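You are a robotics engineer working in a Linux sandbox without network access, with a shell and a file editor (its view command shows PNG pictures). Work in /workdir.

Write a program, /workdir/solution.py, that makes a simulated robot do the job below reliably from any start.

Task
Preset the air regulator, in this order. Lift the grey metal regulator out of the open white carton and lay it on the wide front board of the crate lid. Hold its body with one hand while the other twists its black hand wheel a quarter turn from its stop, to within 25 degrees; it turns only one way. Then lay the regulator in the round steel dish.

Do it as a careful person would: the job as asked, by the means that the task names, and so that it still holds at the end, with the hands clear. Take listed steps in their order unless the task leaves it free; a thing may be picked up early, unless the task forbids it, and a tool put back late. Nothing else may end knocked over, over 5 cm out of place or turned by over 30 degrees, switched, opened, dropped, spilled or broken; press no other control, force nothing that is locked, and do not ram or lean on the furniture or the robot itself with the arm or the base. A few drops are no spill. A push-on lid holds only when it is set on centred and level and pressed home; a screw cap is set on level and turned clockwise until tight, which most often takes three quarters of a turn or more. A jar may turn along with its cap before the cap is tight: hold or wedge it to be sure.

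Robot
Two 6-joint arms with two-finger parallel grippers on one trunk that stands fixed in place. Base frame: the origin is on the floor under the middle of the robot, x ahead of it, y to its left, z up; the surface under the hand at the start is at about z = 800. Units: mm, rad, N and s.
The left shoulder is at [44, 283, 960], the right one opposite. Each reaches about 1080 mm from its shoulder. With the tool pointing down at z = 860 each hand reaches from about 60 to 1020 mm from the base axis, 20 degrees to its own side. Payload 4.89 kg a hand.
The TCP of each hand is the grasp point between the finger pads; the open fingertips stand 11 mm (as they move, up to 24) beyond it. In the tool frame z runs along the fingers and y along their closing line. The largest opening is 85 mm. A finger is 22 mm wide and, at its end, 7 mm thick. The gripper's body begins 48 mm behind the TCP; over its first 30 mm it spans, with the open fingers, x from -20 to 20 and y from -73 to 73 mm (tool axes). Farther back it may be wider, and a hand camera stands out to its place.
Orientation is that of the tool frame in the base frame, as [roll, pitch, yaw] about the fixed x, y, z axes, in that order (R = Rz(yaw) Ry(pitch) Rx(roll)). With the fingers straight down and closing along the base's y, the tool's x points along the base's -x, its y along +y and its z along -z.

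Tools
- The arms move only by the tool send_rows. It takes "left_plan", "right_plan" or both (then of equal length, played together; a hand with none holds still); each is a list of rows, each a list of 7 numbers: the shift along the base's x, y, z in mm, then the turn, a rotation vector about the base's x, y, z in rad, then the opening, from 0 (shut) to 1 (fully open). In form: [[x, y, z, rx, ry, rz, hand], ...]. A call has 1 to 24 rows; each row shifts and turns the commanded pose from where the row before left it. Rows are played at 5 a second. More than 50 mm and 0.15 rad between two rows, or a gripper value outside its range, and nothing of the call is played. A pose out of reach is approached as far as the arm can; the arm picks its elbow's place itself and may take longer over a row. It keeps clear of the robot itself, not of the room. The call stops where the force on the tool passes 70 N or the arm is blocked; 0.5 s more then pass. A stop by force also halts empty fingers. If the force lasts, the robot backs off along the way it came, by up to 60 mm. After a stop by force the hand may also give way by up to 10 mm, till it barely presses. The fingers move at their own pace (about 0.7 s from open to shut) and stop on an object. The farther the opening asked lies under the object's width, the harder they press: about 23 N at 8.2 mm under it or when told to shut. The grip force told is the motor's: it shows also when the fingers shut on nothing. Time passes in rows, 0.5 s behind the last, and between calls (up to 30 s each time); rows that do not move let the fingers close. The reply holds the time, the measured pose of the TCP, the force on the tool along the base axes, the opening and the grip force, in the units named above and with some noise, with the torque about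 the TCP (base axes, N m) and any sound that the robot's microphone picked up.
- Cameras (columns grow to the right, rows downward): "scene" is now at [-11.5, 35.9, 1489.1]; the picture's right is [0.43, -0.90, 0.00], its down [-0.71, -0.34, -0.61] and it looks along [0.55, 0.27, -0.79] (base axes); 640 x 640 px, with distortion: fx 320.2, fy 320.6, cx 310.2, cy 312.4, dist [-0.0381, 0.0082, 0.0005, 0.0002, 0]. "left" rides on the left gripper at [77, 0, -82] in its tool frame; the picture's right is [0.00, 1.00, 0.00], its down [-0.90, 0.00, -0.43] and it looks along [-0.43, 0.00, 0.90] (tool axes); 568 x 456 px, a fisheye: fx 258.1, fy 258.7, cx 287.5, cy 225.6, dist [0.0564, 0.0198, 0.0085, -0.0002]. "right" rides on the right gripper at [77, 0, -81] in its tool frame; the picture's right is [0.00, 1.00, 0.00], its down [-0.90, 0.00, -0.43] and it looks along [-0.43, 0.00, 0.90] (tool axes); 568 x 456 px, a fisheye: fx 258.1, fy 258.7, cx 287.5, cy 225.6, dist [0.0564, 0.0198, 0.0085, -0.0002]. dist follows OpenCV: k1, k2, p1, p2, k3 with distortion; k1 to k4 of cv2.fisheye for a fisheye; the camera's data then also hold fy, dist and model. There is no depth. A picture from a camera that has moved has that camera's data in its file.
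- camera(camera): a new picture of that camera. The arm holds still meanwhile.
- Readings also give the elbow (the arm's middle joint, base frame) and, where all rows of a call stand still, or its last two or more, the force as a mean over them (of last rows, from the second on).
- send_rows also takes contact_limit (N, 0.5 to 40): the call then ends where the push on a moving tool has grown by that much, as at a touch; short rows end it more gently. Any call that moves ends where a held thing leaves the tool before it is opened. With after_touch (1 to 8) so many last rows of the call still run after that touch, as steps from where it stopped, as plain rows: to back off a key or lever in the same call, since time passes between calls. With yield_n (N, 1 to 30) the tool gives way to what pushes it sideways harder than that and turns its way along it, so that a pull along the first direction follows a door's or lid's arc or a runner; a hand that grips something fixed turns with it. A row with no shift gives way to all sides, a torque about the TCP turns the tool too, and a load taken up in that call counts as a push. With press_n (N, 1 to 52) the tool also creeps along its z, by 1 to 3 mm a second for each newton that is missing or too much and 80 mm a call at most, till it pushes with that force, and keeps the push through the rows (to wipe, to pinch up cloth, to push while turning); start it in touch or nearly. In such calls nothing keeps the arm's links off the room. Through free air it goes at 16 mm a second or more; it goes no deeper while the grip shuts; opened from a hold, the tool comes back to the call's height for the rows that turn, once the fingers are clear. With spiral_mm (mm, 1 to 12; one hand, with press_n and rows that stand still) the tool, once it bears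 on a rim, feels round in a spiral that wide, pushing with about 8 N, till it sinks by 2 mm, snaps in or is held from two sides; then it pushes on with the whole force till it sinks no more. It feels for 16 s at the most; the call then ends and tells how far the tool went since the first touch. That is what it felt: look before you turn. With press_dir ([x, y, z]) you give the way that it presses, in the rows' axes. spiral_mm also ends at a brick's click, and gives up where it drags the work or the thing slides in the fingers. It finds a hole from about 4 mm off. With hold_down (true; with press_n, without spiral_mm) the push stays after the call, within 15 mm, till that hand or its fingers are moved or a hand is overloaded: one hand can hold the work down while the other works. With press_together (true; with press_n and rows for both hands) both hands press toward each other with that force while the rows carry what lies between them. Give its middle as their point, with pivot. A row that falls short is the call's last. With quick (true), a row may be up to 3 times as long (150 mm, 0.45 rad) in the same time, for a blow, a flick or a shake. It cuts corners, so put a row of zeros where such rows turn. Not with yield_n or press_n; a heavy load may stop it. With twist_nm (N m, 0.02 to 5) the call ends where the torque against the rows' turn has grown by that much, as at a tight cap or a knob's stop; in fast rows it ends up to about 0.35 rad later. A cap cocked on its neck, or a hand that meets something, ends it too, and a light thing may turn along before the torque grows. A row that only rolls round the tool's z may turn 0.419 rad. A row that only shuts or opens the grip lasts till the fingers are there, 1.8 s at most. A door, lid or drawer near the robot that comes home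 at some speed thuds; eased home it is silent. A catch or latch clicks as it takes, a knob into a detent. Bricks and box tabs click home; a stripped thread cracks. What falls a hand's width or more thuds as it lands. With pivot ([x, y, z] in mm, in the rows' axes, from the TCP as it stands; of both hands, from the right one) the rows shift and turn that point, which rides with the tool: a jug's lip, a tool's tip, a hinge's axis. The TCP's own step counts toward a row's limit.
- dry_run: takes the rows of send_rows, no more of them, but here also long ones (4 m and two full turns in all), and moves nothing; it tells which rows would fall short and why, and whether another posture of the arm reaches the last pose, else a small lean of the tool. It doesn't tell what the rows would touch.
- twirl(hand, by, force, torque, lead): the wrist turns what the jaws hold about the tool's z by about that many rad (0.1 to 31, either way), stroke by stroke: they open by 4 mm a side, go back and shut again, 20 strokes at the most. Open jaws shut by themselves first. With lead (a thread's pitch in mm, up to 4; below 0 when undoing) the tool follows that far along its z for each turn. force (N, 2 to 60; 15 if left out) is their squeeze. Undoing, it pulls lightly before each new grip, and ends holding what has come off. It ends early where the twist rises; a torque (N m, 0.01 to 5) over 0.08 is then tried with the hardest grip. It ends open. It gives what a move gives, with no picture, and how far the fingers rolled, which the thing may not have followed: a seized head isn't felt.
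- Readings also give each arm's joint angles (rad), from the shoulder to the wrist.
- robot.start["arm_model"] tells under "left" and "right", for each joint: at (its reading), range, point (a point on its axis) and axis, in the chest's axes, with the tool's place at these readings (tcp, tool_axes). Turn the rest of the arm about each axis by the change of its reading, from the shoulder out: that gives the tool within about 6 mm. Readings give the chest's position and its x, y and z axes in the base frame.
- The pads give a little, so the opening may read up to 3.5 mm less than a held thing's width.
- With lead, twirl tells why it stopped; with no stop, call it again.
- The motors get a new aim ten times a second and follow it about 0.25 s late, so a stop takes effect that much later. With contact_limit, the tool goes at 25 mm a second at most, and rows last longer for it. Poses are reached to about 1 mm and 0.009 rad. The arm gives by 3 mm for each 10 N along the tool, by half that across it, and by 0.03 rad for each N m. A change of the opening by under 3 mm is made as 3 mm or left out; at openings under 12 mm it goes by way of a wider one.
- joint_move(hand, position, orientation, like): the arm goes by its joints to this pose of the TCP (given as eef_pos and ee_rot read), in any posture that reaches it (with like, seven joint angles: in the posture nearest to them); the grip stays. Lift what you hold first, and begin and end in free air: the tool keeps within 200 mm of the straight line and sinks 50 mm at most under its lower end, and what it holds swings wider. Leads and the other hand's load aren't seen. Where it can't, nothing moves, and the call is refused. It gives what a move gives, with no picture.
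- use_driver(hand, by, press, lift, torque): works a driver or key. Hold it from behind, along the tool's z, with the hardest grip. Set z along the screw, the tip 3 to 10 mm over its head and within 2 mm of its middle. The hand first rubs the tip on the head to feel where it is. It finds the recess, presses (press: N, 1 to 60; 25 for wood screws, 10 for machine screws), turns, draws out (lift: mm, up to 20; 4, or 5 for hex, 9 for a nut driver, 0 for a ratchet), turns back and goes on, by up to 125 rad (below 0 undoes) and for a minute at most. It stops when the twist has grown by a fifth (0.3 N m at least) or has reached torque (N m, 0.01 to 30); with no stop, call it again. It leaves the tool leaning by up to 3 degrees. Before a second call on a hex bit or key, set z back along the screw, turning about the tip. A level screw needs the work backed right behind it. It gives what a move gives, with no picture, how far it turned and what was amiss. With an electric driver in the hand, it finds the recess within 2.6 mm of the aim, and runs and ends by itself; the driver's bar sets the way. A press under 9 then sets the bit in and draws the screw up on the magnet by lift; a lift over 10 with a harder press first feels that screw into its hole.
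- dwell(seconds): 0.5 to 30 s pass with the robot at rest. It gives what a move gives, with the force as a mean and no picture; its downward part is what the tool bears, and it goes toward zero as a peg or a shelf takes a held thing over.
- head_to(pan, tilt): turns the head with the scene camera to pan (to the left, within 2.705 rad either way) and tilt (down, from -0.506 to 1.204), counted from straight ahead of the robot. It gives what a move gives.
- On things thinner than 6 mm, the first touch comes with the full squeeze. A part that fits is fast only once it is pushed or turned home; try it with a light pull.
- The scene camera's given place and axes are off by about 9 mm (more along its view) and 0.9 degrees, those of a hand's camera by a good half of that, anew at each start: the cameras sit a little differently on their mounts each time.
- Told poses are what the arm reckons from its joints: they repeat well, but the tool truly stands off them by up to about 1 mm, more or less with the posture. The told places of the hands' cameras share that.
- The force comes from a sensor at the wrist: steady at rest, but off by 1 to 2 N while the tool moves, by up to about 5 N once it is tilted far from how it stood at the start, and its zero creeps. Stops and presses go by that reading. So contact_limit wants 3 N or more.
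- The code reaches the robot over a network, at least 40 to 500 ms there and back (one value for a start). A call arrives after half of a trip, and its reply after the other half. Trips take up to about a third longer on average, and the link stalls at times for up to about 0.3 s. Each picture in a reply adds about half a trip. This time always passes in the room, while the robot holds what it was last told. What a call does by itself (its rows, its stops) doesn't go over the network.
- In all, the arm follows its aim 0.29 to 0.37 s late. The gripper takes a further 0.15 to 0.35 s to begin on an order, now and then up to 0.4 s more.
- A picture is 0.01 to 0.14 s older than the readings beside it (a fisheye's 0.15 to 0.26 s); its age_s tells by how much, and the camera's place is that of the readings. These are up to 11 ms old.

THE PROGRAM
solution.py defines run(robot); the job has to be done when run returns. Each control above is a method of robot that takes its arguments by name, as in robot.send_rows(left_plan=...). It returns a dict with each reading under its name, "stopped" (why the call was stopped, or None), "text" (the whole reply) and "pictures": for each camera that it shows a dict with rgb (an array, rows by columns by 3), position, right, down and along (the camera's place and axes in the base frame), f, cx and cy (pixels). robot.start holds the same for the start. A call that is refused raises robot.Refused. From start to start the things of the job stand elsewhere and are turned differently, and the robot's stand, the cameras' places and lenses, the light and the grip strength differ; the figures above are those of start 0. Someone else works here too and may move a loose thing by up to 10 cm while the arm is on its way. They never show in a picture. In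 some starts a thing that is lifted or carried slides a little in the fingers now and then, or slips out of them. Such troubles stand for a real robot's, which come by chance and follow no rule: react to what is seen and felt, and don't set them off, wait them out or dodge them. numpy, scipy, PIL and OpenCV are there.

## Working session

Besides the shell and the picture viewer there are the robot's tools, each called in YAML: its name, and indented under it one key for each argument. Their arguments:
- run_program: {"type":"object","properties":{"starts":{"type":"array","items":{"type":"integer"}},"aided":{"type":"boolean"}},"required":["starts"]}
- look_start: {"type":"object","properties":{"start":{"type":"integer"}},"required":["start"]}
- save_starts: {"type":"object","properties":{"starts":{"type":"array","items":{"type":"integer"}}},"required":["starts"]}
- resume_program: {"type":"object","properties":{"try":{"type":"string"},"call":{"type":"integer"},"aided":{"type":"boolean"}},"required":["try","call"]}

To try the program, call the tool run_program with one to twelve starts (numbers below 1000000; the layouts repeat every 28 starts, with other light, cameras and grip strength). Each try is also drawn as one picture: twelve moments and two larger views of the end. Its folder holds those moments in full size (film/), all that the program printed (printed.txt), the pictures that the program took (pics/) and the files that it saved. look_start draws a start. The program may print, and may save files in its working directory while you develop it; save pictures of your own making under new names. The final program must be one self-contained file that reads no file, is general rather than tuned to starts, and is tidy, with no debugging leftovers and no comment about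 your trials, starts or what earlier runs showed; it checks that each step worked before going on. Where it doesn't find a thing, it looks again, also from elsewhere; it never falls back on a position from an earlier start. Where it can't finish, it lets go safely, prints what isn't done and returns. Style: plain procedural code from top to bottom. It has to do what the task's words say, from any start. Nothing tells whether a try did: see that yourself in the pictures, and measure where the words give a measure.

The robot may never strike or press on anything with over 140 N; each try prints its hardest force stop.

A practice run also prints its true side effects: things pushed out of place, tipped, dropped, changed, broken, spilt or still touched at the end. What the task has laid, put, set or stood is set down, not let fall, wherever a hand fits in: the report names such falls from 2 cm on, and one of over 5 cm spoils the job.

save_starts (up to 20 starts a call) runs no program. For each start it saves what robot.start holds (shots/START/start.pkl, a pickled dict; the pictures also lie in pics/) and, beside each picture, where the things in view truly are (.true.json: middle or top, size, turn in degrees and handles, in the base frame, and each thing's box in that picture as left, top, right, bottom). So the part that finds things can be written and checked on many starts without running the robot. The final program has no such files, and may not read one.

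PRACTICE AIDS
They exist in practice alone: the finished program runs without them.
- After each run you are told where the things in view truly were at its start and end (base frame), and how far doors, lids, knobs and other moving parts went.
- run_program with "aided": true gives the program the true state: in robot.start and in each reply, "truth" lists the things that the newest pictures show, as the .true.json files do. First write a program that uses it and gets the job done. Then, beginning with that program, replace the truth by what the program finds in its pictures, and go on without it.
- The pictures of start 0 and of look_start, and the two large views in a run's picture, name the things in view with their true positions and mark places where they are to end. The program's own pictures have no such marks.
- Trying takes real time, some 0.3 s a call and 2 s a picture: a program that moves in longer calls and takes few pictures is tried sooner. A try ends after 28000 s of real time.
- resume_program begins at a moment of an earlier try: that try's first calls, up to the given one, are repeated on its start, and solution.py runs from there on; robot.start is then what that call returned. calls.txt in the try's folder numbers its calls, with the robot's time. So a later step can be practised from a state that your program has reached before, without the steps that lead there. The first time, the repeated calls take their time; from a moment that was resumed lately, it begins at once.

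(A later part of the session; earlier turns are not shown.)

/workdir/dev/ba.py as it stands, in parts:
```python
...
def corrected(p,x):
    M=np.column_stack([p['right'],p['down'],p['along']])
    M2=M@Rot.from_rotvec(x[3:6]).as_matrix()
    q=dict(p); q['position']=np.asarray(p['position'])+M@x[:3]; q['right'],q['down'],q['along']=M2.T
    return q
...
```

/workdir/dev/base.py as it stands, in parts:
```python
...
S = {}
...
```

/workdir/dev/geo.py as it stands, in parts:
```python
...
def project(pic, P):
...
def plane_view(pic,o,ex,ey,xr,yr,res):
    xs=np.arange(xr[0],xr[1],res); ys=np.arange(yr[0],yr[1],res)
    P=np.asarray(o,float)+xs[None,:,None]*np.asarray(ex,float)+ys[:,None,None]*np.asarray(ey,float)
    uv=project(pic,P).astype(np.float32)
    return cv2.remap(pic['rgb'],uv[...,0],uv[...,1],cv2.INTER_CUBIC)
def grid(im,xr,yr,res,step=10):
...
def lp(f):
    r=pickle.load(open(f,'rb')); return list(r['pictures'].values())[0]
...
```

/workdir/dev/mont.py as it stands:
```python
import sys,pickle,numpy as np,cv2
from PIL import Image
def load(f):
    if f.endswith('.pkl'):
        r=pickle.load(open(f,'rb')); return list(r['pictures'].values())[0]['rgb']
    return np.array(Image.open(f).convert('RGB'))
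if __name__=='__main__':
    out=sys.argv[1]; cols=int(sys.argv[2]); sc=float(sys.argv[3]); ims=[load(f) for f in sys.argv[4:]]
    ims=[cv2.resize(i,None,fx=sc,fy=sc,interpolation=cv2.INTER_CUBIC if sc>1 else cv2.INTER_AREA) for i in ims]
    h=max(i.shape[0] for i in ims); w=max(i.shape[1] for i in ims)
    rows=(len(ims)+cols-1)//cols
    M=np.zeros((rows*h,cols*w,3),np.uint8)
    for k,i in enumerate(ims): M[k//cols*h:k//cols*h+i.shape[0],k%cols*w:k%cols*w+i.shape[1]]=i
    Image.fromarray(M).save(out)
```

View /workdir/view/a.png

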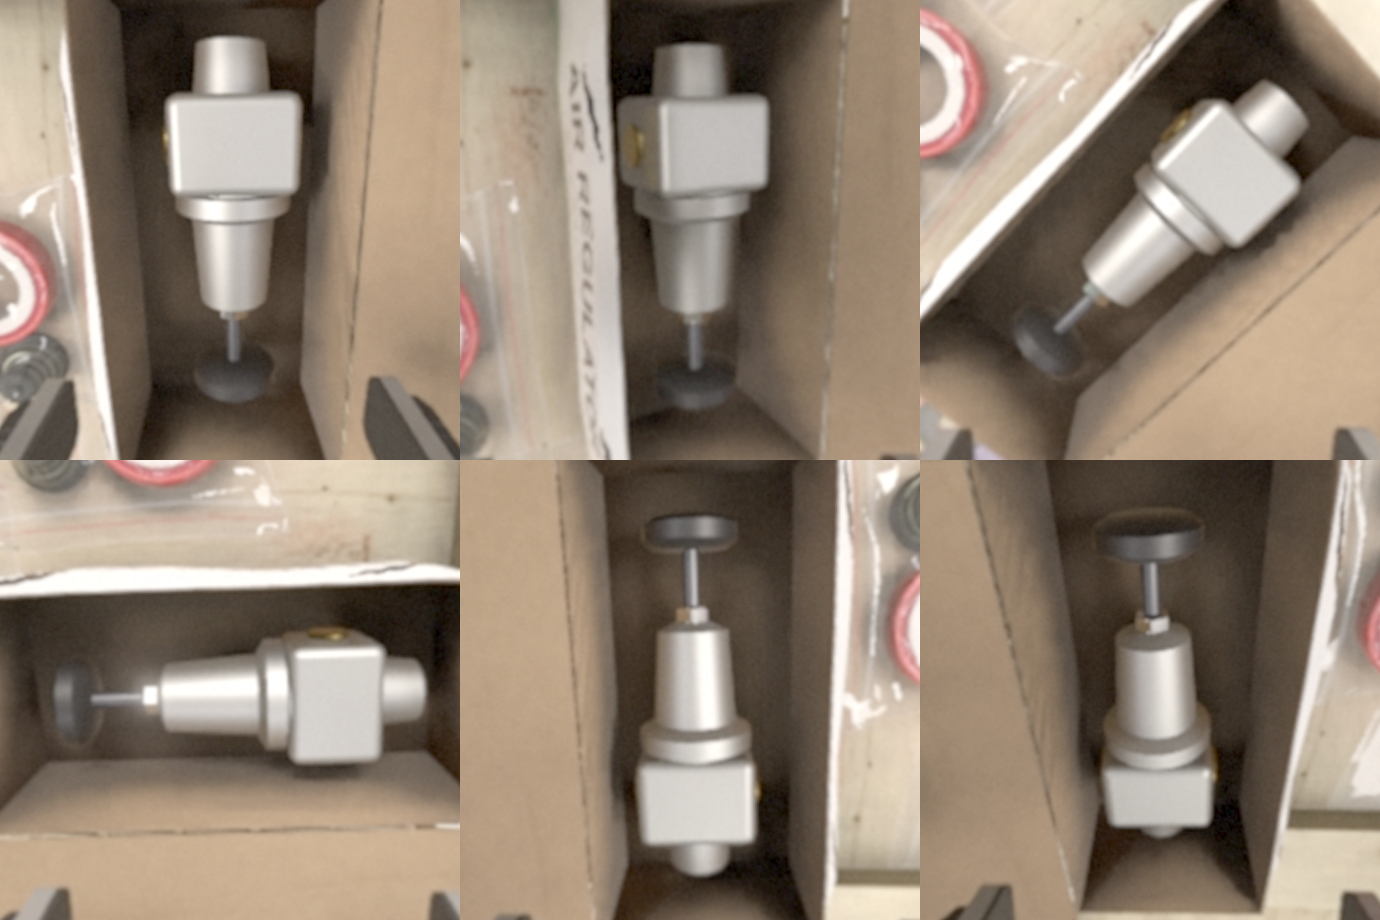

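```bash
cd /workdir/dev; cat > fitdims.py <<'E'
from ba import *
def lathe(prof,n=32):
    a=np.arange(n)*2*np.pi/n
    return np.array([[u,r*np.cos(t),r*np.sin(t)] for u,r in prof for t in a])
def rbox(u0,u1,w,h,r):
    d=np.array([[i,j,k] for i in(0,.6,1) for j in(0,.6,1) for k in(0,.6,1) if max(i,j,k)==1],float); d/=np.linalg.norm(d,axis=1,keepdims=True)
    out=[]
    for a in(-1,1):
        for b in(-1,1):
            for c in(-1,1):
                s=np.array([a,b,c]); out.append(np.array([(u0+u1)/2,0,0])+s*(np.array([(u1-u0)/2,w,h])-r)+s*d*r)
    return np.vstack(out)
names='cap0 rc0 rc1 b0 b1 bw bh br f0 f1 rf rb0 bo1 rb1'.split()
d0=np.array([-62,14,16,-38,2,26,26,3,2,12,25,18,58,15.5])
def parts(d):
    cap0,rc0,rc1,b0,b1,bw,bh,br,f0,f1,rf,rb0,bo1,rb1=d
    return [lathe([(cap0,rc0),(b0,rc1)]),rbox(b0,b1,bw,bh,br),lathe([(f0,rf),(f1,rf)]),lathe([(f1,rb0),(bo1,rb1)])]
def outline(parts,cam,gap=2.0):
    a=-cam/np.linalg.norm(cam); e1=np.cross(a,[1,0,0]); e1/=np.linalg.norm(e1); e2=np.cross(a,e1)
    def flat(P):
        d=P-cam; return np.stack([d@e1,d@e2],-1)/(d@a)[:,None]*np.linalg.norm(cam)
    H=[cv2.convexHull(flat(p).astype(np.float32),returnPoints=False)[:,0] for p in parts]
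    out=[]
    for k,(p,h) in enumerate(zip(parts,H)):
        q=flat(p[h]); L=np.linalg.norm(np.roll(q,-1,0)-q,axis=1); c=np.r_[0,np.cumsum(L)]
        for s in np.arange(0,c[-1],gap):
            i=np.searchsorted(c,s,'right')-1; t=(s-c[i])/L[i]; j=(i+1)%len(h)
            x=q[i]*(1-t)+q[j]*t
            if all(cv2.pointPolygonTest(flat(parts[m][H[m]]).astype(np.float32),tuple(map(float,x)),True)<-1.5 for m in range(len(parts)) if m!=k):
                out.append((k,h[i],h[j],t))
    return out
def pts(parts,o): 
    return np.array([parts[k][i]*(1-t)+parts[k][j]*t for k,i,j,t in o]),np.array([parts[k][j]-parts[k][i] for k,i,j,t in o])
if __name__=='__main__':
    D='../runs/004_start0/'
    pics=[lp(D+'v%d.pkl'%i) for i in range(11)]
    x=np.r_[np.load('cal0.npy'),d0,0,0,0]
    def frame(x):
        return np.array([851+x[-3],141,828+x[-2]]),Rot.from_euler('z',-88+x[-1],degrees=True).as_matrix()
    for it in range(5):
        obs=[]; c,R=frame(x)
        for p in pics:
            q=corrected(p,x); o=outline(parts(x[6:-3]),R.T@(q['position']-c)); P,T=pts(parts(x[6:-3]),o)
            T/=np.linalg.norm(T,axis=1,keepdims=True)
            uv=project(q,P@R.T+c); t=project(q,(P+T*.1)@R.T+c)-uv; t/=np.linalg.norm(t,axis=1,keepdims=True); n=np.c_[t[:,1],-t[:,0]]
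            s=np.arange(-5,5.01,.25); S=(uv[:,None]+s[None,:,None]*n[:,None]).astype(np.float32)
            g=cv2.remap(cv2.cvtColor(p['rgb'],cv2.COLOR_RGB2GRAY).astype(np.float32),S[...,0],S[...,1],cv2.INTER_CUBIC)
            g=cv2.GaussianBlur(g,(9,1),2); G=abs(np.gradient(g,axis=1))*np.exp(-s**2/30); k=G.argmax(1)
            obs.append((o,uv+s[k][:,None]*n,n))
        def res(x):
            c,R=frame(x); pp=parts(x[6:-3])
            return np.concatenate([((project(corrected(p,x),pts(pp,o)[0]@R.T+c)-m)*n).sum(1) for p,(o,m,n) in zip(pics,obs)]+[(x[6:-3]-d0)*.05])
        s=least_squares(res,x,loss='cauchy',f_scale=0.7,x_scale=np.r_[1,1,1,.005,.005,.005,np.ones(len(x)-6)],max_nfev=8); x=s.x
        print(x[:3].round(2),np.degrees(x[3:6]).round(2),dict(zip(names,x[6:-3].round(1).tolist())),x[-3:].round(2),np.median(abs(s.fun)))
    np.save('cal0b.npy',x[:6])
E
time python3 fitdims.py
```

```text
[-3.13 -4.53 -6.2 ] [-0.66  0.37 -0.05] {'cap0': -62.5, 'rc0': 14.2, 'rc1': 16.6, 'b0': -40.2, 'b1': -2.2, 'bw': 25.2, 'bh': 25.4, 'br': 1.9, 'f0': -1.5, 'f1': 9.2, 'rf': 24.3, 'rb0': 19.3, 'bo1': 58.0, 'rb1': 15.4} [ 0.13 -1.64 -0.36] 0.42771119738382324
[-3.73 -3.3  -7.4 ] [-0.45  0.57 -0.24] {'cap0': -63.0, 'rc0': 14.4, 'rc1': 16.6, 'b0': -41.3, 'b1': -3.4, 'bw': 25.1, 'bh': 25.6, 'br': 1.9, 'f0': 1.6, 'f1': 7.3, 'rf': 25.7, 'rb0': 19.8, 'bo1': 54.8, 'rb1': 15.7} [ 0.24 -2.07 -0.23] 0.39875839212038383
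[-2.99 -2.76 -8.61] [-0.37  0.22  0.43] {'cap0': -63.3, 'rc0': 14.4, 'rc1': 16.8, 'b0': -41.7, 'b1': -4.2, 'bw': 25.2, 'bh': 25.0, 'br': 1.2, 'f0': -1.0, 'f1': 7.0, 'rf': 26.2, 'rb0': 19.8, 'bo1': 53.4, 'rb1': 16.1} [ 0.45 -1.77 -1.  ] 0.3295595179554211
[-2.96 -2.76 -9.26] [-0.4   0.19  0.54] {'cap0': -63.6, 'rc0': 14.4, 'rc1': 16.8, 'b0': -41.7, 'b1': -4.2, 'bw': 25.1, 'bh': 24.9, 'br': 0.6, 'f0': -3.3, 'f1': 7.0, 'rf': 26.3, 'rb0': 19.8, 'bo1': 53.3, 'rb1': 16.3} [ 0.48 -1.7  -1.09] 0.2716008990527564
[-3.04 -2.77 -8.63] [-0.37  0.24  0.4 ] {'cap0': -63.3, 'rc0': 14.4, 'rc1': 16.8, 'b0': -41.4, 'b1': -4.4, 'bw': 24.8, 'bh': 24.2, 'br': -0.8, 'f0': 12.4, 'f1': 7.0, 'rf': 26.3, 'rb0': 19.7, 'bo1': 53.1, 'rb1': 16.2} [ 0.41 -1.66 -0.94] 0.2621659909146126
real	0m6.298s
user	0m9.117s
sys	0m0.072s
```

```bash
cd /workdir/dev; cat > t.py <<'E'
from fitdims import *
D='../runs/004_start0/'
x=np.load('cal0b.npy')
a=np.radians(-88); ex=np.array([np.cos(a),np.sin(a),0]); ey=np.array([np.sin(a),-np.cos(a),0])
out=[]
for f,z in [('v1',828),('v9',828),('v0',872),('v4',872),('v6',872),('v9',872)]:
    p=corrected(lp(D+f+'.pkl'),x)
    xr=(-95,135);yr=(-60,65)
    out.append(grid(gam(plane_view(p,[851,141,z],ex,ey,xr,yr,0.33)),xr,yr,0.33))
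Image.fromarray(np.vstack([np.hstack(out[i:i+2]) for i in (0,2,4)])).save('../view/a.png')
E
python3 t.py
```

```text
(no output)
```

View /workdir/view/a.png

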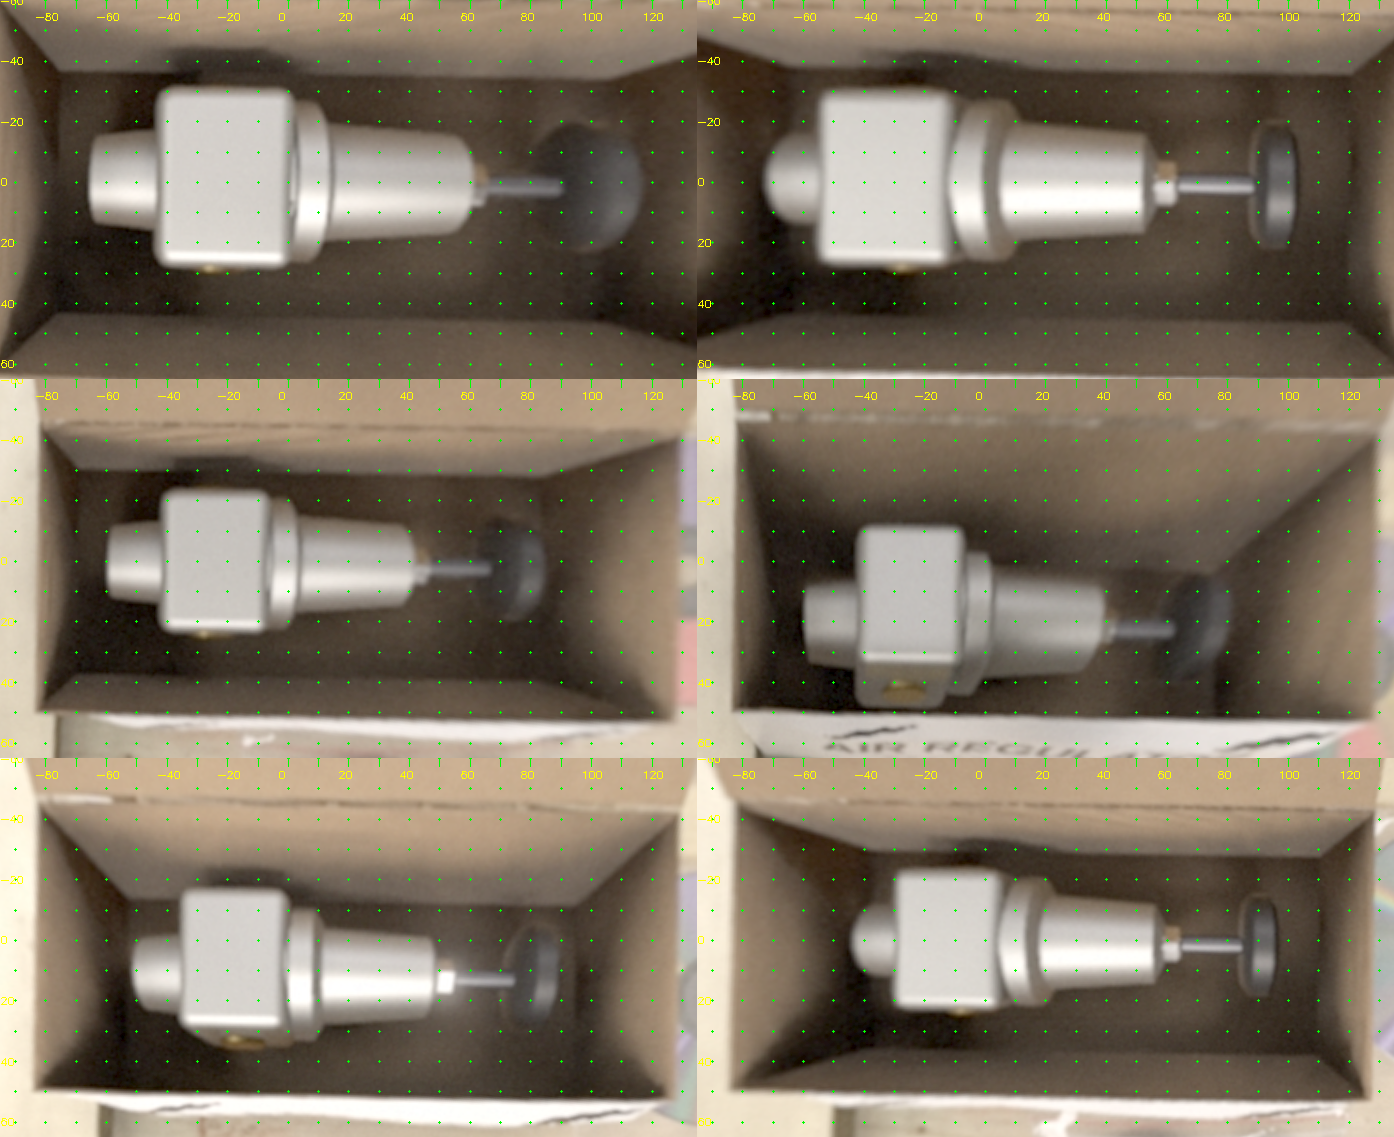

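```bash
cd /workdir
cat > dev/base.py <<'E'
import numpy as np, cv2, pickle, math
from scipy.spatial.transform import Rotation as Rot
S = {}
UP = np.array([0., 0, 1])
def note(r):
    S['r'] = r
    return r
def pose(hand):
    r = S['r']
    return np.array(r[hand + '_eef_pos'], float), Rot.from_euler('xyz', r[hand + '_ee_rot']).as_matrix()
def unit(v): v = np.array(v, float); return v / np.linalg.norm(v)
def turn(axis, deg): return Rot.from_rotvec(unit(axis) * math.radians(deg)).as_matrix()
def frame(z, x):
    z = unit(z); x = np.array(x, float); x = unit(x - z * (x @ z))
    return np.column_stack([x, np.cross(z, x), z])
def stretch(hand, p, R):
    side = 1 if hand == 'left' else -1
    w = p - 242 * R[:, 2] - [60, 420 * side, 960]
    a = math.atan2(w[1], w[0]) + side * math.asin(min(1, 134 / math.hypot(w[0], w[1])))
    n = np.array([-math.sin(a), math.cos(a), 0])
    e = unit(np.cross(R[:, 2], n))
    v = w - 100 * e
    return np.linalg.norm(v - n * (v @ n))
def go(robot, hand, way, o=None, step=40, astep=0.12, **kw):
    if o is None: o = S['o'][hand]
    S['o'][hand] = o
    p0, R0 = S['aim'][hand]; rows = []
    for p, R in way:
        p = np.array(p, float)
        if R is None: R = R0
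        d = p - p0; w = Rot.from_matrix(R @ R0.T).as_rotvec()
        n = max(1, math.ceil(np.linalg.norm(d) / step), math.ceil(np.linalg.norm(w) / astep))
        rows += [[*map(float, d / n), *map(float, w / n), float(o / 85)]] * n
        p0, R0 = p, R
    S['aim'][hand] = (p0, R0)
    for i in range(0, len(rows), 24):
        r = note(robot.send_rows(**{hand + '_plan': rows[i:i + 24]}, **kw))
        if r['stopped']:
            print('stopped:', r['stopped']); S['aim'][hand] = pose(hand); break
    p, R = pose(hand)
    print('   err', (p - p0).round(1), np.degrees(Rot.from_matrix(R @ R0.T).as_rotvec()).round(1), 'stretch', round(stretch(hand, p0, R0)))
    return r
def move(robot, hand, p, R=None, **kw): return go(robot, hand, [(p, R)], **kw)
def grip(robot, hand, o):
    S['o'][hand] = o
    return note(robot.send_rows(**{hand + '_plan': [[0, 0, 0, 0, 0, 0, o / 85]]}))
def snap(robot, cam, name):
    r = robot.camera(camera=cam)
    r['state'] = {k: v for k, v in S['r'].items() if k not in ('pictures', 'arm_model')}
    pickle.dump(r, open(name + '.pkl', 'wb'))
    for t in r.get('truth', []): S['T'][t['name']] = t
    return r
def init(robot):
    note(robot.start); S['o'] = {'left': 85, 'right': 85}; S['aim'] = {h: pose(h) for h in ('left', 'right')}
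    S['T'] = {t['name']: t for t in robot.start.get('truth', [])}
def regpose():
    t = S['T']['air regulator']; c = np.array(t['centre']); w = S['T'].get('regulator hand wheel')
    print('   REG', t['centre'], t['yaw'], t['tilt'], t['foot_top_z'], w and (w['centre'], w['axis'], w['now']))
    a = math.radians(t['yaw'])
    return c, np.array([math.cos(a), math.sin(a), 0])
def show(tag, hand):
    r = S['r']
    print(tag, hand, 't', r['t'], r[hand + '_eef_pos'], 'F', r[hand + '_force'], 'T', r[hand + '_torque'], 'w', r[hand + '_width'], r[hand + '_gripper_force'], np.round(r[hand + '_joint angles'], 2).tolist(), [l for l in r['text'].split('\n') if 'sound' in l or 'heard' in l])
E
cat > dev/a1.py <<'E'
def lean_to_reach(hand, p, R, axis, limit=808):
    for a in np.arange(0, 40, 0.5):
        R2 = turn(axis, a) @ R
        if stretch(hand, p, R2) < limit: return R2
    return R2
def run(robot):
    init(robot)
    c, u = regpose(); v = np.cross(UP, u)
    dish = np.array(S['T']['parts dish']['top']); board = S['T']['front lid board']['top']
    L = 'left'
    R0 = turn(v, -8) @ frame(-UP, -u)
    g = c - 12 * u + 31 * UP - 1 * v
    Rg = lean_to_reach(L, g, R0, u, 813)
    up = lambda h: (g + h * UP, lean_to_reach(L, g + h * UP, Rg, u))
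    p = g + [-120, -50, 150]
    move(robot, L, p, lean_to_reach(L, p, Rg, u)); show('far', L); snap(robot, L, 'far')
    p = g + [0, -40, 100]
    move(robot, L, p, lean_to_reach(L, p, Rg, u)); show('near', L); snap(robot, L, 'near')
    move(robot, L, *up(50), o=61); note(robot.dwell(seconds=0.5)); show('pre', L); snap(robot, L, 'pre')
    go(robot, L, [up(30), up(15), (g, Rg)], step=5, contact_limit=6); show('down', L)
    grip(robot, L, 0); note(robot.dwell(seconds=0.5)); show('grip', L); snap(robot, L, 'grip'); regpose()
    go(robot, L, [up(10), up(30), up(60), up(90)], step=15); note(robot.dwell(seconds=0.5)); show('lift', L); snap(robot, L, 'lift'); regpose()
    spot = np.array([board[0] + 30, max(130, dish[1] + 300), 817 + 26.])
    Rp = turn(UP, -2) @ Rg
    pp = spot + turn(UP, -2) @ (g - c)
    go(robot, L, [(g + [-120, 0, 90], Rg), (pp + 60 * UP, Rp), (pp + 8 * UP, Rp)], step=30); note(robot.dwell(seconds=0.5)); show('over', L); snap(robot, L, 'over'); regpose()
    move(robot, L, pp - 8 * UP, step=2, contact_limit=4); show('set', L); note(robot.dwell(seconds=0.5)); show('set', L)
    grip(robot, L, 75); show('open', L)
    move(robot, L, pp + 90 * UP + [0, -40, 0], o=85); snap(robot, L, 'laid'); c, u = regpose(); v = np.cross(UP, u)
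    R0 = turn(v, -10) @ frame(-UP, -u)
    g = c - 12 * u + 28 * UP
    move(robot, L, g + 45 * UP, R0, o=72); snap(robot, L, 'pre2')
    move(robot, L, g, step=5, contact_limit=6); grip(robot, L, 0); show('hold', L); snap(robot, L, 'hold'); c, u = regpose(); v = np.cross(UP, u)
    Rr = 'right'
    w = c + 95 * u
    R1 = turn(v, 20) @ frame(-UP, u)
    def at(deg, back=0):
        R = turn(-u, deg) @ R1
        return w - (15 + back) * R[:, 2], R
    move(robot, Rr, *at(0, 130)); show('r0', Rr); snap(robot, Rr, 'w0')
    move(robot, Rr, *at(0, 45), o=54); show('r1', Rr); snap(robot, Rr, 'w1'); snap(robot, 'scene', 'both')
    move(robot, Rr, *at(0), step=5, contact_limit=6); show('r2', Rr); snap(robot, Rr, 'w2')
    for k in range(3):
        go(robot, Rr, [at(a) for a in (np.linspace(0 if k == 0 else 15, -15, 7)[1:])]); show('back', Rr)
        grip(robot, Rr, 0); note(robot.dwell(seconds=0.5)); show('shut', Rr); show('    ', L)
        for part in ((-12, -9, -6, -3, 0), (3, 6, 9, 12, 15)):
            go(robot, Rr, [at(a) for a in part]); show('turn', Rr); show('    ', L)
        grip(robot, Rr, 54); show('open', Rr); snap(robot, Rr, 't%d' % k); regpose()
    go(robot, Rr, [at(0), at(0, 120)], step=20)
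    grip(robot, L, 75)
    go(robot, L, [(g + 100 * UP, None), (g + [0, 250, 200], None)], o=85)
    c, u = regpose(); v = np.cross(UP, u)
    R0 = frame(-UP, u)
    g = c - 12 * u + 28 * UP
    move(robot, Rr, g + 120 * UP, R0, o=85); snap(robot, Rr, 'look3')
    move(robot, Rr, g + 45 * UP, R0, o=72); snap(robot, Rr, 'pre3')
    move(robot, Rr, g, step=5, contact_limit=6); grip(robot, Rr, 0); show('hold', Rr)
    move(robot, Rr, g + 70 * UP, step=15); note(robot.dwell(seconds=0.5)); show('lift', Rr)
    M = turn(v, -9)
    cd = np.array([dish[0], dish[1], 819 + 26 * math.cos(0.157) + 39 * math.sin(0.157)]) + 3 * u
    pd = cd + M @ (g - c)
    move(robot, Rr, pd + 70 * UP, M @ R0, step=30); snap(robot, Rr, 'overdish'); snap(robot, 'scene', 'overdish_s'); regpose(); show('over', Rr); print(pd)
    move(robot, Rr, pd + 20 * UP, step=10)
    move(robot, Rr, pd - 8 * UP, step=2, contact_limit=4); show('set', Rr); note(robot.dwell(seconds=0.5)); show('set', Rr); snap(robot, Rr, 'set'); regpose()
    grip(robot, Rr, 68); snap(robot, Rr, 'rel'); regpose()
    move(robot, Rr, pd + 130 * UP, o=68); snap(robot, Rr, 'end'); regpose()
E
cat dev/base.py dev/a1.py > solution.py
```

```text
(no output)
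```

run_program:
  starts: [0]
  aided: true

```text
start 0: the program ran to its end; ended at 104 s after 77 calls; force stops 0; side effects: none; picture: runs/005_start0/film.png
truly, at the start (base frame, mm): air regulator middle [851.0, 141.0, 828.0], turned -88.0 degrees; front lid board top [415.0, -30.0, 817.0], turned -90.0 degrees; regulator hand wheel middle [854.0, 46.0, 828.0], turned to -0.0 degrees (shut 0.0, open 2160.0); parts dish top [459.0, -208.0, 831.0], turned -25.0 degrees; 14 mm O-ring middle [664.0, -230.0, 802.0], turned -90.0 degrees; o-ring bag middle [644.0, -215.0, 804.0]; 14 mm O-ring middle [677.0, -223.0, 803.0], turned -90.0 degrees; 14 mm O-ring middle [664.0, -215.0, 802.0], turned -90.0 degrees; small o-ring bag middle [670.0, -215.0, 802.0]; steel hex nipple middle [732.0, -219.0, 810.0], turned 88.0 degrees; 45 mm O-ring middle [624.0, -204.0, 808.0], turned -90.0 degrees; 53 mm O-ring middle [616.0, -217.0, 804.0], turned -90.0 degrees; 9 x 16 x 3.5 mm stem seal middle [622.0, -209.0, 803.0], turned -90.0 degrees; flat flange gasket middle [616.0, -215.0, 801.0], turned -90.0 degrees; grey wiper ring middle [635.0, 202.0, 805.0], turned -90.0 degrees; push-in elbow middle [739.0, -167.0, 812.0], turned 177.0 degrees
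truly, at the end (base frame, mm): air regulator middle [469.0, 51.0, 843.0], turned -104.0 degrees; front lid board top [415.0, -30.0, 817.0], turned -90.0 degrees; regulator hand wheel middle [447.0, -41.0, 843.0], turned to 89.2 degrees (shut 0.0, open 2160.0); parts dish top [459.0, -208.0, 831.0], turned -25.0 degrees; steel parts dish middle [459.0, -208.0, 838.0], turned -25.0 degrees; regulator adjusting screw middle [451.0, -22.0, 843.0], slid to 0.3 (shut 0.0, open 8.0); 53 mm O-ring middle [616.0, -217.0, 804.0], turned -90.0 degrees; 45 mm O-ring middle [624.0, -204.0, 808.0], turned -90.0 degrees; flat flange gasket middle [616.0, -215.0, 801.0], turned -90.0 degrees; 9 x 16 x 3.5 mm stem seal middle [622.0, -209.0, 803.0], turned -90.0 degrees; o-ring bag middle [644.0, -215.0, 804.0]; 28 x 50 x 5 mm rod seal middle [628.0, -103.0, 804.0], turned -90.0 degrees; grey rubber washer middle [634.0, -105.0, 801.0], turned -90.0 degrees; 28 x 50 x 7 mm rod seal middle [646.0, -107.0, 810.0], turned -90.0 degrees; 46 mm O-ring middle [649.0, -101.0, 815.0], turned -91.0 degrees; rod seal bag middle [646.0, -113.0, 805.0]
truly, parts that move: regulator hand wheel turns from 0 (shut) to 2160 (open) degrees: -0 at the start, -0 to 89.2 on the way, 89.2 at the end; regulator adjusting screw slides from 0 (shut) to 8 (open) mm: -0 at the start, -0 to 0.3 on the way, 0.3 at the end; carton lid turns from 0 (shut) to 150 (open) degrees: 150 at the start, 150 to 150 on the way, 150 at the end
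0.07, 0.17] w 40.5 22.6 [0.51, 0.36, 0.0, 2.04, 2.58, 1.27, -1.03] []
     left t 70.2 [444.0, 142.5, 871.2] F [-0.5, -0.1, 0.1] T [0.05, -0.04, -0.16] w 57.6 21.9 [0.25, 0.12, 0.0, 2.23, 2.39, 1.4, -1.33] []
   err [0.1 0.5 1.6] [-0.1 -0.2  0.1] stretch 479
turn right t 71.9 [447.7, 30.4, 858.2] F [1.5, 0.0, 0.1] T [-0.01, -0.03, -0.02] w 40.5 22.7 [0.46, 0.42, 0.0, 1.89, 2.23, 1.15, -1.09] []
     left t 71.9 [443.6, 142.4, 871.2] F [-2.3, -1.1, -0.1] T [0.01, 0.01, -0.11] w 57.6 22.5 [0.25, 0.12, 0.0, 2.23, 2.4, 1.4, -1.33] []
open right t 73.3 [447.8, 30.3, 858.2] F [-0.1, -0.4, -0.1] T [0.06, 0.02, 0.05] w 54.7 0.1 [0.45, 0.42, 0.0, 1.89, 2.23, 1.14, -1.09] []
   REG [444.0, 130.0, 843.0] -90.0 0 [817.0, 869.0] ([445.0, 35.0, 843.0], [-0.01, 1.0, 0.0], 89.2)
   err [0.  0.8 1.6] [ 0.3  0.1 -0.2] stretch 446
   err [ 0.  -0.6  0.7] [-0.  -0.1 -0.3] stretch 441
   REG [444.0, 130.0, 843.0] -90.0 0 [817.0, 869.0] ([445.0, 35.0, 843.0], [-0.01, 1.0, 0.0], 89.2)
   err [0.2 1.1 0.9] [-0.   0.   0.1] stretch 630
   err [0.2 1.  0.8] [-0.   0.1  0.1] stretch 601
   err [0.6 0.7 1.4] [0.1 0.  0.1] stretch 588
hold right t 87.3 [444.6, 142.7, 872.4] F [0.0, 0.2, 0.5] T [-0.02, 0.01, 0.02] w 0.0 16.8 [0.77, 0.58, 0.0, 1.53, 2.11, 1.57, -0.8] []
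   err [0.2 0.8 1.8] [0.1 0.  0.1] stretch 610
lift right t 90.1 [444.2, 142.8, 942.8] F [0.8, 0.5, -0.3] T [-0.07, 0.12, -0.01] w 0.0 16.7 [0.77, 0.5, 0.0, 1.46, 1.96, 1.57, -0.8] []
   err [-0.8  0.6  1.6] [0.3 0.1 0.2] stretch 426
   REG [469.0, 51.0, 843.0] -104.0 0 [817.0, 869.0] ([447.0, -41.0, 843.0], [0.24, 0.97, 0.0], 89.2)
over right t 93.2 [458.2, -194.2, 948.2] F [0.1, 0.1, 0.5] T [0.0, 0.01, -0.01] w 0.0 16.5 [0.3, 0.04, 0.0, 2.05, 2.04, 1.72, -1.27] []
[ 459.         -194.76757489  876.5561573 ]
   err [0.  0.5 1.9] [0.1 0.1 0.2] stretch 402
   err [-0.7  0.1  1.6] [0.1 0.1 0.2] stretch 390
set right t 98.8 [458.3, -194.7, 870.2] F [-0.1, 0.6, 0.7] T [-0.03, -0.02, 0.01] w 0.0 16.5 [0.3, 0.16, 0.0, 2.15, 2.27, 1.72, -1.27] []
set right t 99.8 [458.2, -194.7, 870.2] F [0.0, 0.1, 0.6] T [0.03, 0.0, 0.01] w 0.0 16.4 [0.3, 0.16, 0.0, 2.15, 2.27, 1.72, -1.27] []
   REG [469.0, 51.0, 843.0] -104.0 0 [817.0, 869.0] ([447.0, -41.0, 843.0], [0.24, 0.97, 0.0], 89.2)
   REG [469.0, 51.0, 843.0] -104.0 0 [817.0, 869.0] ([447.0, -41.0, 843.0], [0.24, 0.97, 0.0], 89.2)
   err [-0.6  0.3  1.9] [ 0.2 -0.   0.2] stretch 462
   REG [469.0, 51.0, 843.0] -104.0 0 [817.0, 869.0] ([447.0, -41.0, 843.0], [0.24, 0.97, 0.0], 89.2)
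```

```bash
cd /workdir; head -62 runs/005_start0/printed.txt | cut -c1-210
```

```text
   REG [851.0, 141.0, 828.0] -88.0 0 [802.0, 854.0] ([854.0, 46.0, 828.0], [-0.03, 1.0, 0.0], -0.0)
   err [ 0.  -0.3  0. ] [ 0.2 -0.1  0.1] stretch 677
far left t 3.4 [729.6, 102.7, 1009.0] F [-0.3, -0.3, 0.1] T [0.02, -0.03, 0.02] w 85.2 0.2 [0.22, 0.57, 0.0, 1.19, 1.8, 1.44, -1.32] []
   err [-0.2  0.1  0.4] [ 0.1 -0.1  0.1] stretch 761
near left t 5.0 [849.4, 113.1, 959.4] F [-0.5, -0.2, -0.7] T [-0.02, -0.07, -0.01] w 85.2 0.0 [0.17, 0.9, 0.0, 0.75, 1.67, 1.44, -1.36] []
   err [ 0.3 -0.4  0.2] [ 0.1 -0.1  0.1] stretch 735
pre left t 8.0 [849.9, 152.7, 909.2] F [-0.1, -0.7, -0.2] T [0.09, -0.05, 0.02] w 61.2 0.0 [0.13, 0.88, 0.0, 0.9, 1.81, 1.44, -1.41] []
   err [ 0.  -0.2  0.9] [ 0.1 -0.2  0.1] stretch 724
down left t 10.9 [849.6, 152.8, 859.9] F [-1.6, -0.4, 0.7] T [0.04, -0.09, 0.02] w 61.2 0.1 [0.13, 0.92, 0.0, 0.97, 1.91, 1.44, -1.41] []
grip left t 14.2 [849.9, 153.1, 860.3] F [-0.9, -0.3, 2.7] T [0.04, -0.25, 0.03] w 52.0 23.0 [0.12, 0.92, 0.0, 0.96, 1.91, 1.43, -1.41] []
   REG [850.0, 141.0, 828.0] -87.0 0 [802.0, 854.0] ([855.0, 46.0, 828.0], [-0.04, 1.0, 0.0], 0.0)
   err [0.2 0.  0.2] [-0.   0.2  0.2] stretch 746
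lift left t 17.5 [849.8, 153.0, 949.1] F [-0.5, -0.7, -4.8] T [0.13, -0.06, 0.0] w 52.0 23.1 [0.12, 0.86, 0.0, 0.83, 1.72, 1.43, -1.41] []
   REG [850.0, 141.0, 917.0] -87.0 0 [891.0, 943.0] ([854.0, 46.0, 917.0], [-0.04, 1.0, 0.0], 0.0)
   err [-0.4  0.   0.2] [-0.1 -0.1  0.2] stretch 370
over left t 22.6 [443.5, 142.0, 882.0] F [-0.3, -0.1, -4.2] T [0.05, -0.05, 0.02] w 52.0 22.9 [0.27, 0.11, 0.0, 2.21, 2.35, 1.44, -1.3] []
   REG [444.0, 130.0, 850.0] -89.0 0 [823.0, 876.0] ([445.0, 35.0, 850.0], [-0.01, 1.0, 0.0], 0.1)
stopped: stopped in row 6 (left hand): the force on the tool changed by as much as was asked; the commanded pose now lies on the row's line, as far along as the tool got
   err [-0.2 -0.2  9.3] [-0.1 -0.1  0.2] stretch 364
set left t 24.5 [443.8, 141.8, 875.3] F [-0.7, -0.7, -3.0] T [0.13, -0.1, 0.01] w 52.0 23.3 [0.27, 0.12, 0.0, 2.21, 2.37, 1.44, -1.3] []
set left t 25.6 [443.8, 141.8, 875.3] F [-0.5, -0.3, -3.4] T [0.1, -0.07, 0.02] w 52.0 22.8 [0.27, 0.12, 0.0, 2.21, 2.37, 1.44, -1.3] []
open left t 26.9 [443.9, 141.8, 875.4] F [-0.4, -0.2, -0.1] T [0.03, -0.06, 0.01] w 75.7 0.1 [0.27, 0.12, 0.0, 2.21, 2.37, 1.44, -1.31] []
   err [-0.5  0.7 -0.2] [ 0.1 -0.  -0.5] stretch 430
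   REG [444.0, 130.0, 843.0] -90.0 0 [817.0, 869.0] ([444.0, 35.0, 843.0], [-0.01, 1.0, 0.0], 0.2)
   err [0.1 0.4 0.1] [ 0.2 -0.1 -0.3] stretch 381
   err [0.2 0.3 0.1] [ 0.2 -0.1 -0.3] stretch 361
hold left t 35.2 [444.0, 142.3, 871.1] F [-0.2, -0.2, -0.2] T [0.0, -0.03, 0.02] w 57.6 22.8 [0.25, 0.12, 0.0, 2.23, 2.4, 1.4, -1.32] []
   REG [444.0, 130.0, 843.0] -90.0 0 [817.0, 869.0] ([445.0, 35.0, 843.0], [0.0, 1.0, 0.0], 0.1)
   err [0.8 1.1 0.7] [0.1 0.1 0.1] stretch 449
r0 right t 38.8 [444.8, -13.5, 980.0] F [0.7, 0.3, -0.4] T [-0.02, 0.11, 0.05] w 85.2 0.1 [0.43, 0.1, 0.0, 1.98, 2.23, 1.25, -1.12] []
   err [0.5 1.1 1. ] [0.1 0.2 0.2] stretch 432
r1 right t 40.3 [444.5, 15.6, 900.4] F [0.1, -0.3, 0.4] T [0.02, 0.02, 0.03] w 54.1 0.0 [0.48, 0.26, 0.0, 2.03, 2.46, 1.26, -1.06] []
   err [0.9 0.9 1.2] [0.2 0.1 0.1] stretch 429
r2 right t 43.3 [444.9, 30.8, 858.3] F [0.7, -0.2, 1.0] T [-0.02, 0.11, 0.06] w 54.1 0.1 [0.51, 0.36, 0.0, 2.03, 2.57, 1.26, -1.04] []
   err [0.2 0.2 1.5] [0.3 0.  0.3] stretch 385
back right t 45.3 [440.6, 30.1, 858.1] F [0.8, -0.2, 1.0] T [-0.03, 0.17, 0.03] w 54.4 0.1 [0.57, 0.36, 0.0, 2.16, 2.93, 1.41, -1.02] []
shut right t 48.0 [440.8, 30.1, 858.0] F [-0.2, -0.3, 0.8] T [-0.06, 0.16, 0.05] w 40.5 22.9 [0.57, 0.36, 0.0, 2.16, 2.93, 1.41, -1.02] []
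     left t 48.0 [444.1, 142.5, 871.1] F [0.7, 0.4, -0.3] T [0.01, -0.03, 0.09] w 57.6 22.4 [0.25, 0.12, 0.0, 2.23, 2.4, 1.4, -1.32] []
   err [0.3 0.1 1.1] [ 0.1 -0.   0.1] stretch 429
turn right t 49.7 [444.3, 30.0, 858.2] F [1.3, -0.1, -0.1] T [-0.04, 0.13, 0.05] w 40.5 22.5 [0.51, 0.36, 0.0, 2.04, 2.58, 1.26, -1.04] []
     left t 49.7 [444.0, 142.3, 871.1] F [0.2, -0.6, 0.6] T [0.06, 0.06, -0.04] w 57.6 23.0 [0.25, 0.12, 0.0, 2.23, 2.4, 1.41, -1.32] []
   err [0.2 0.1 1.2] [ 0.1 -0.2  0.1] stretch 479
turn right t 51.7 [447.8, 30.0, 857.8] F [1.0, -0.8, 0.1] T [-0.02, 0.09, 0.02] w 40.5 22.8 [0.45, 0.42, 0.0, 1.89, 2.24, 1.14, -1.09] []
     left t 51.7 [443.8, 142.3, 871.1] F [-1.2, -0.7, 0.2] T [0.01, 0.01, 0.0] w 57.6 22.5 [0.25, 0.12, 0.0, 2.23, 2.4, 1.4, -1.32] []
open right t 53.0 [447.8, 30.0, 857.8] F [0.6, -0.3, 0.0] T [0.03, 0.1, 0.08] w 54.7 0.1 [0.45, 0.42, 0.0, 1.89, 2.24, 1.14, -1.09] []
   REG [444.0, 130.0, 843.0] -90.0 0 [817.0, 869.0] ([444.0, 35.0, 843.0], [0.0, 1.0, 0.0], 29.7)
   err [0.8 0.4 1.7] [0.  0.1 0.1] stretch 385
back right t 55.1 [441.2, 30.3, 858.3] F [0.0, -0.3, 0.1] T [0.03, 0.03, -0.01] w 54.7 0.0 [0.57, 0.36, 0.0, 2.16, 2.92, 1.41, -1.01] []
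shut right t 58.2 [440.9, 30.2, 858.1] F [-1.1, -0.2, 0.5] T [-0.01, -0.08, -0.07] w 40.8 22.5 [0.57, 0.36, 0.0, 2.16, 2.92, 1.41, -1.01] []
     left t 58.2 [444.1, 142.5, 871.1] F [1.0, 0.1, 0.0] T [0.06, 0.04, 0.05] w 57.6 22.2 [0.25, 0.12, 0.0, 2.23, 2.4, 1.4, -1.32] []
   err [0.2 0.3 1.2] [-0.  -0.3 -0. ] stretch 429
turn right t 59.9 [444.2, 30.2, 858.3] F [1.4, -0.4, -0.3] T [0.0, 0.04, -0.04] w 40.8 22.6 [0.51, 0.36, 0.0, 2.04, 2.58, 1.27, -1.04] []
     left t 59.9 [443.9, 142.3, 871.2] F [-0.4, -0.8, 0.3] T [0.07, 0.06, -0.02] w 57.6 22.3 [0.25, 0.12, 0.0, 2.23, 2.4, 1.41, -1.32] []
   err [0.3 0.1 1.1] [-0.1 -0.1 -0.1] stretch 479
turn right t 61.7 [447.9, 30.0, 857.7] F [0.6, 0.5, 0.1] T [-0.11, -0.03, 0.03] w 40.8 22.2 [0.46, 0.42, 0.0, 1.89, 2.23, 1.14, -1.09] []
     left t 61.7 [443.6, 142.3, 871.3] F [-2.2, -1.6, 0.6] T [0.09, 0.04, -0.1] w 57.6 22.8 [0.25, 0.12, 0.0, 2.23, 2.39, 1.4, -1.32] []
open right t 63.0 [447.9, 29.9, 857.7] F [-0.1, -0.1, 0.2] T [0.0, 0.0, 0.05] w 53.6 0.1 [0.45, 0.42, 0.0, 1.89, 2.23, 1.14, -1.09] []
   REG [444.0, 130.0, 843.0] -90.0 0 [817.0, 869.0] ([445.0, 35.0, 843.0], [-0.01, 1.0, 0.0], 59.3)
   err [-0.2  1.   1.6] [0.  0.1 0.4] stretch 385
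back right t 65.1 [440.2, 30.9, 858.2] F [0.3, -0.1, -0.1] T [0.02, 0.06, 0.0] w 53.6 0.0 [0.57, 0.36, 0.0, 2.16, 2.92, 1.41, -1.02] []
shut right t 68.4 [440.1, 30.4, 858.3] F [-0.7, 0.0, 0.0] T [-0.01, 0.06, 0.2] w 40.5 22.5 [0.57, 0.36, 0.0, 2.16, 2.93, 1.41, -1.01] []
     left t 68.4 [443.9, 142.5, 871.2] F [-0.5, -0.4, -0.4] T [0.03, -0.05, -0.09] w 57.6 22.3 [0.25, 0.12, 0.0, 2.23, 2.4, 1.4, -1.32] []
```

View /workdir/runs/005_start0/film.png

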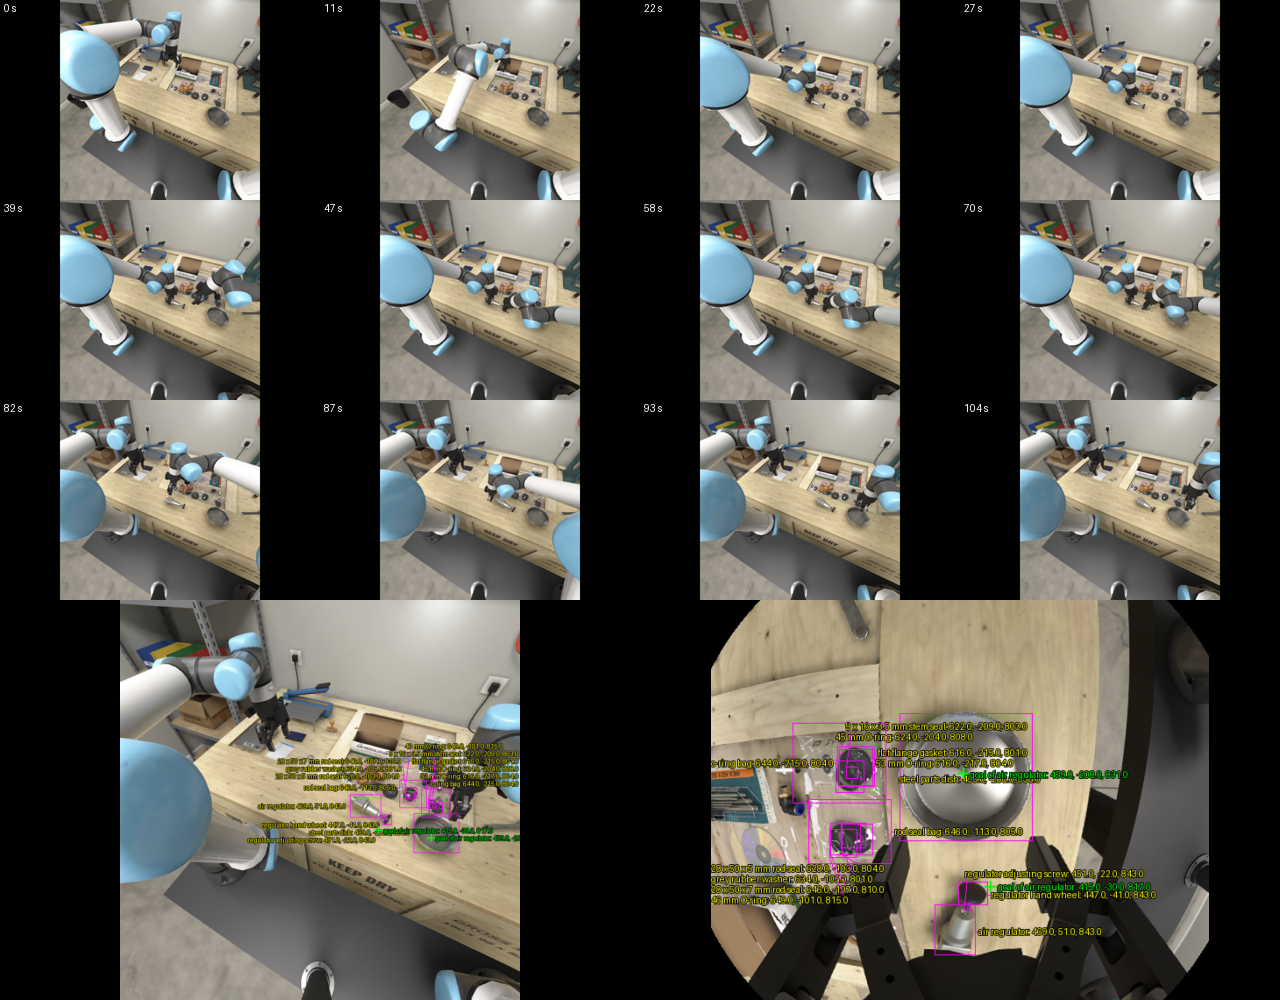

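```bash
cd /workdir/runs/005_start0; python3 -c "
import pickle
for n in ['t2','look3','pre3','overdish']:
    r=pickle.load(open(n+'.pkl','rb'))
    print(n,r['state']['t'],[(t['name'],t.get('centre'),t.get('yaw')) for t in r['truth'] if 'regulator' in t['name']])
"; sed -n 58,70p calls.txt;  python3 ../../dev/mont.py ../../view/a.png 3 0.8 far.pkl pre.pkl grip.pkl laid.pkl hold.pkl w1.pkl w2.pkl look3.pkl pre3.pkl
```

```text
t2 73.3 [('air regulator', [444.0, 130.0, 843.0], -90.0), ('regulator hand wheel', [445.0, 35.0, 843.0], None), ('regulator adjusting screw', [445.0, 55.0, 843.0], None)]
look3 81.6 [('air regulator', [444.0, 130.0, 843.0], -90.0), ('regulator hand wheel', [445.0, 35.0, 843.0], None), ('regulator adjusting screw', [445.0, 55.0, 843.0], None)]
pre3 82.8 [('air regulator', [460.0, 79.0, 843.0], -98.0), ('regulator hand wheel', [447.0, -14.0, 843.0], None), ('regulator adjusting screw', [449.0, 5.0, 843.0], None)]
overdish 93.2 [('air regulator', [469.0, 51.0, 843.0], -104.0), ('regulator hand wheel', [447.0, -41.0, 843.0], None), ('regulator adjusting screw', [451.0, -22.0, 843.0], None)]
58 80.0 s send_rows
59 81.6 s send_rows
60 81.7 s camera
61 82.8 s send_rows
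62 82.9 s camera
63 85.5 s send_rows
64 87.3 s send_rows
65 89.0 s send_rows
66 90.1 s dwell
67 93.2 s send_rows
68 93.3 s camera
69 93.4 s camera
70 95.2 s send_rows
```

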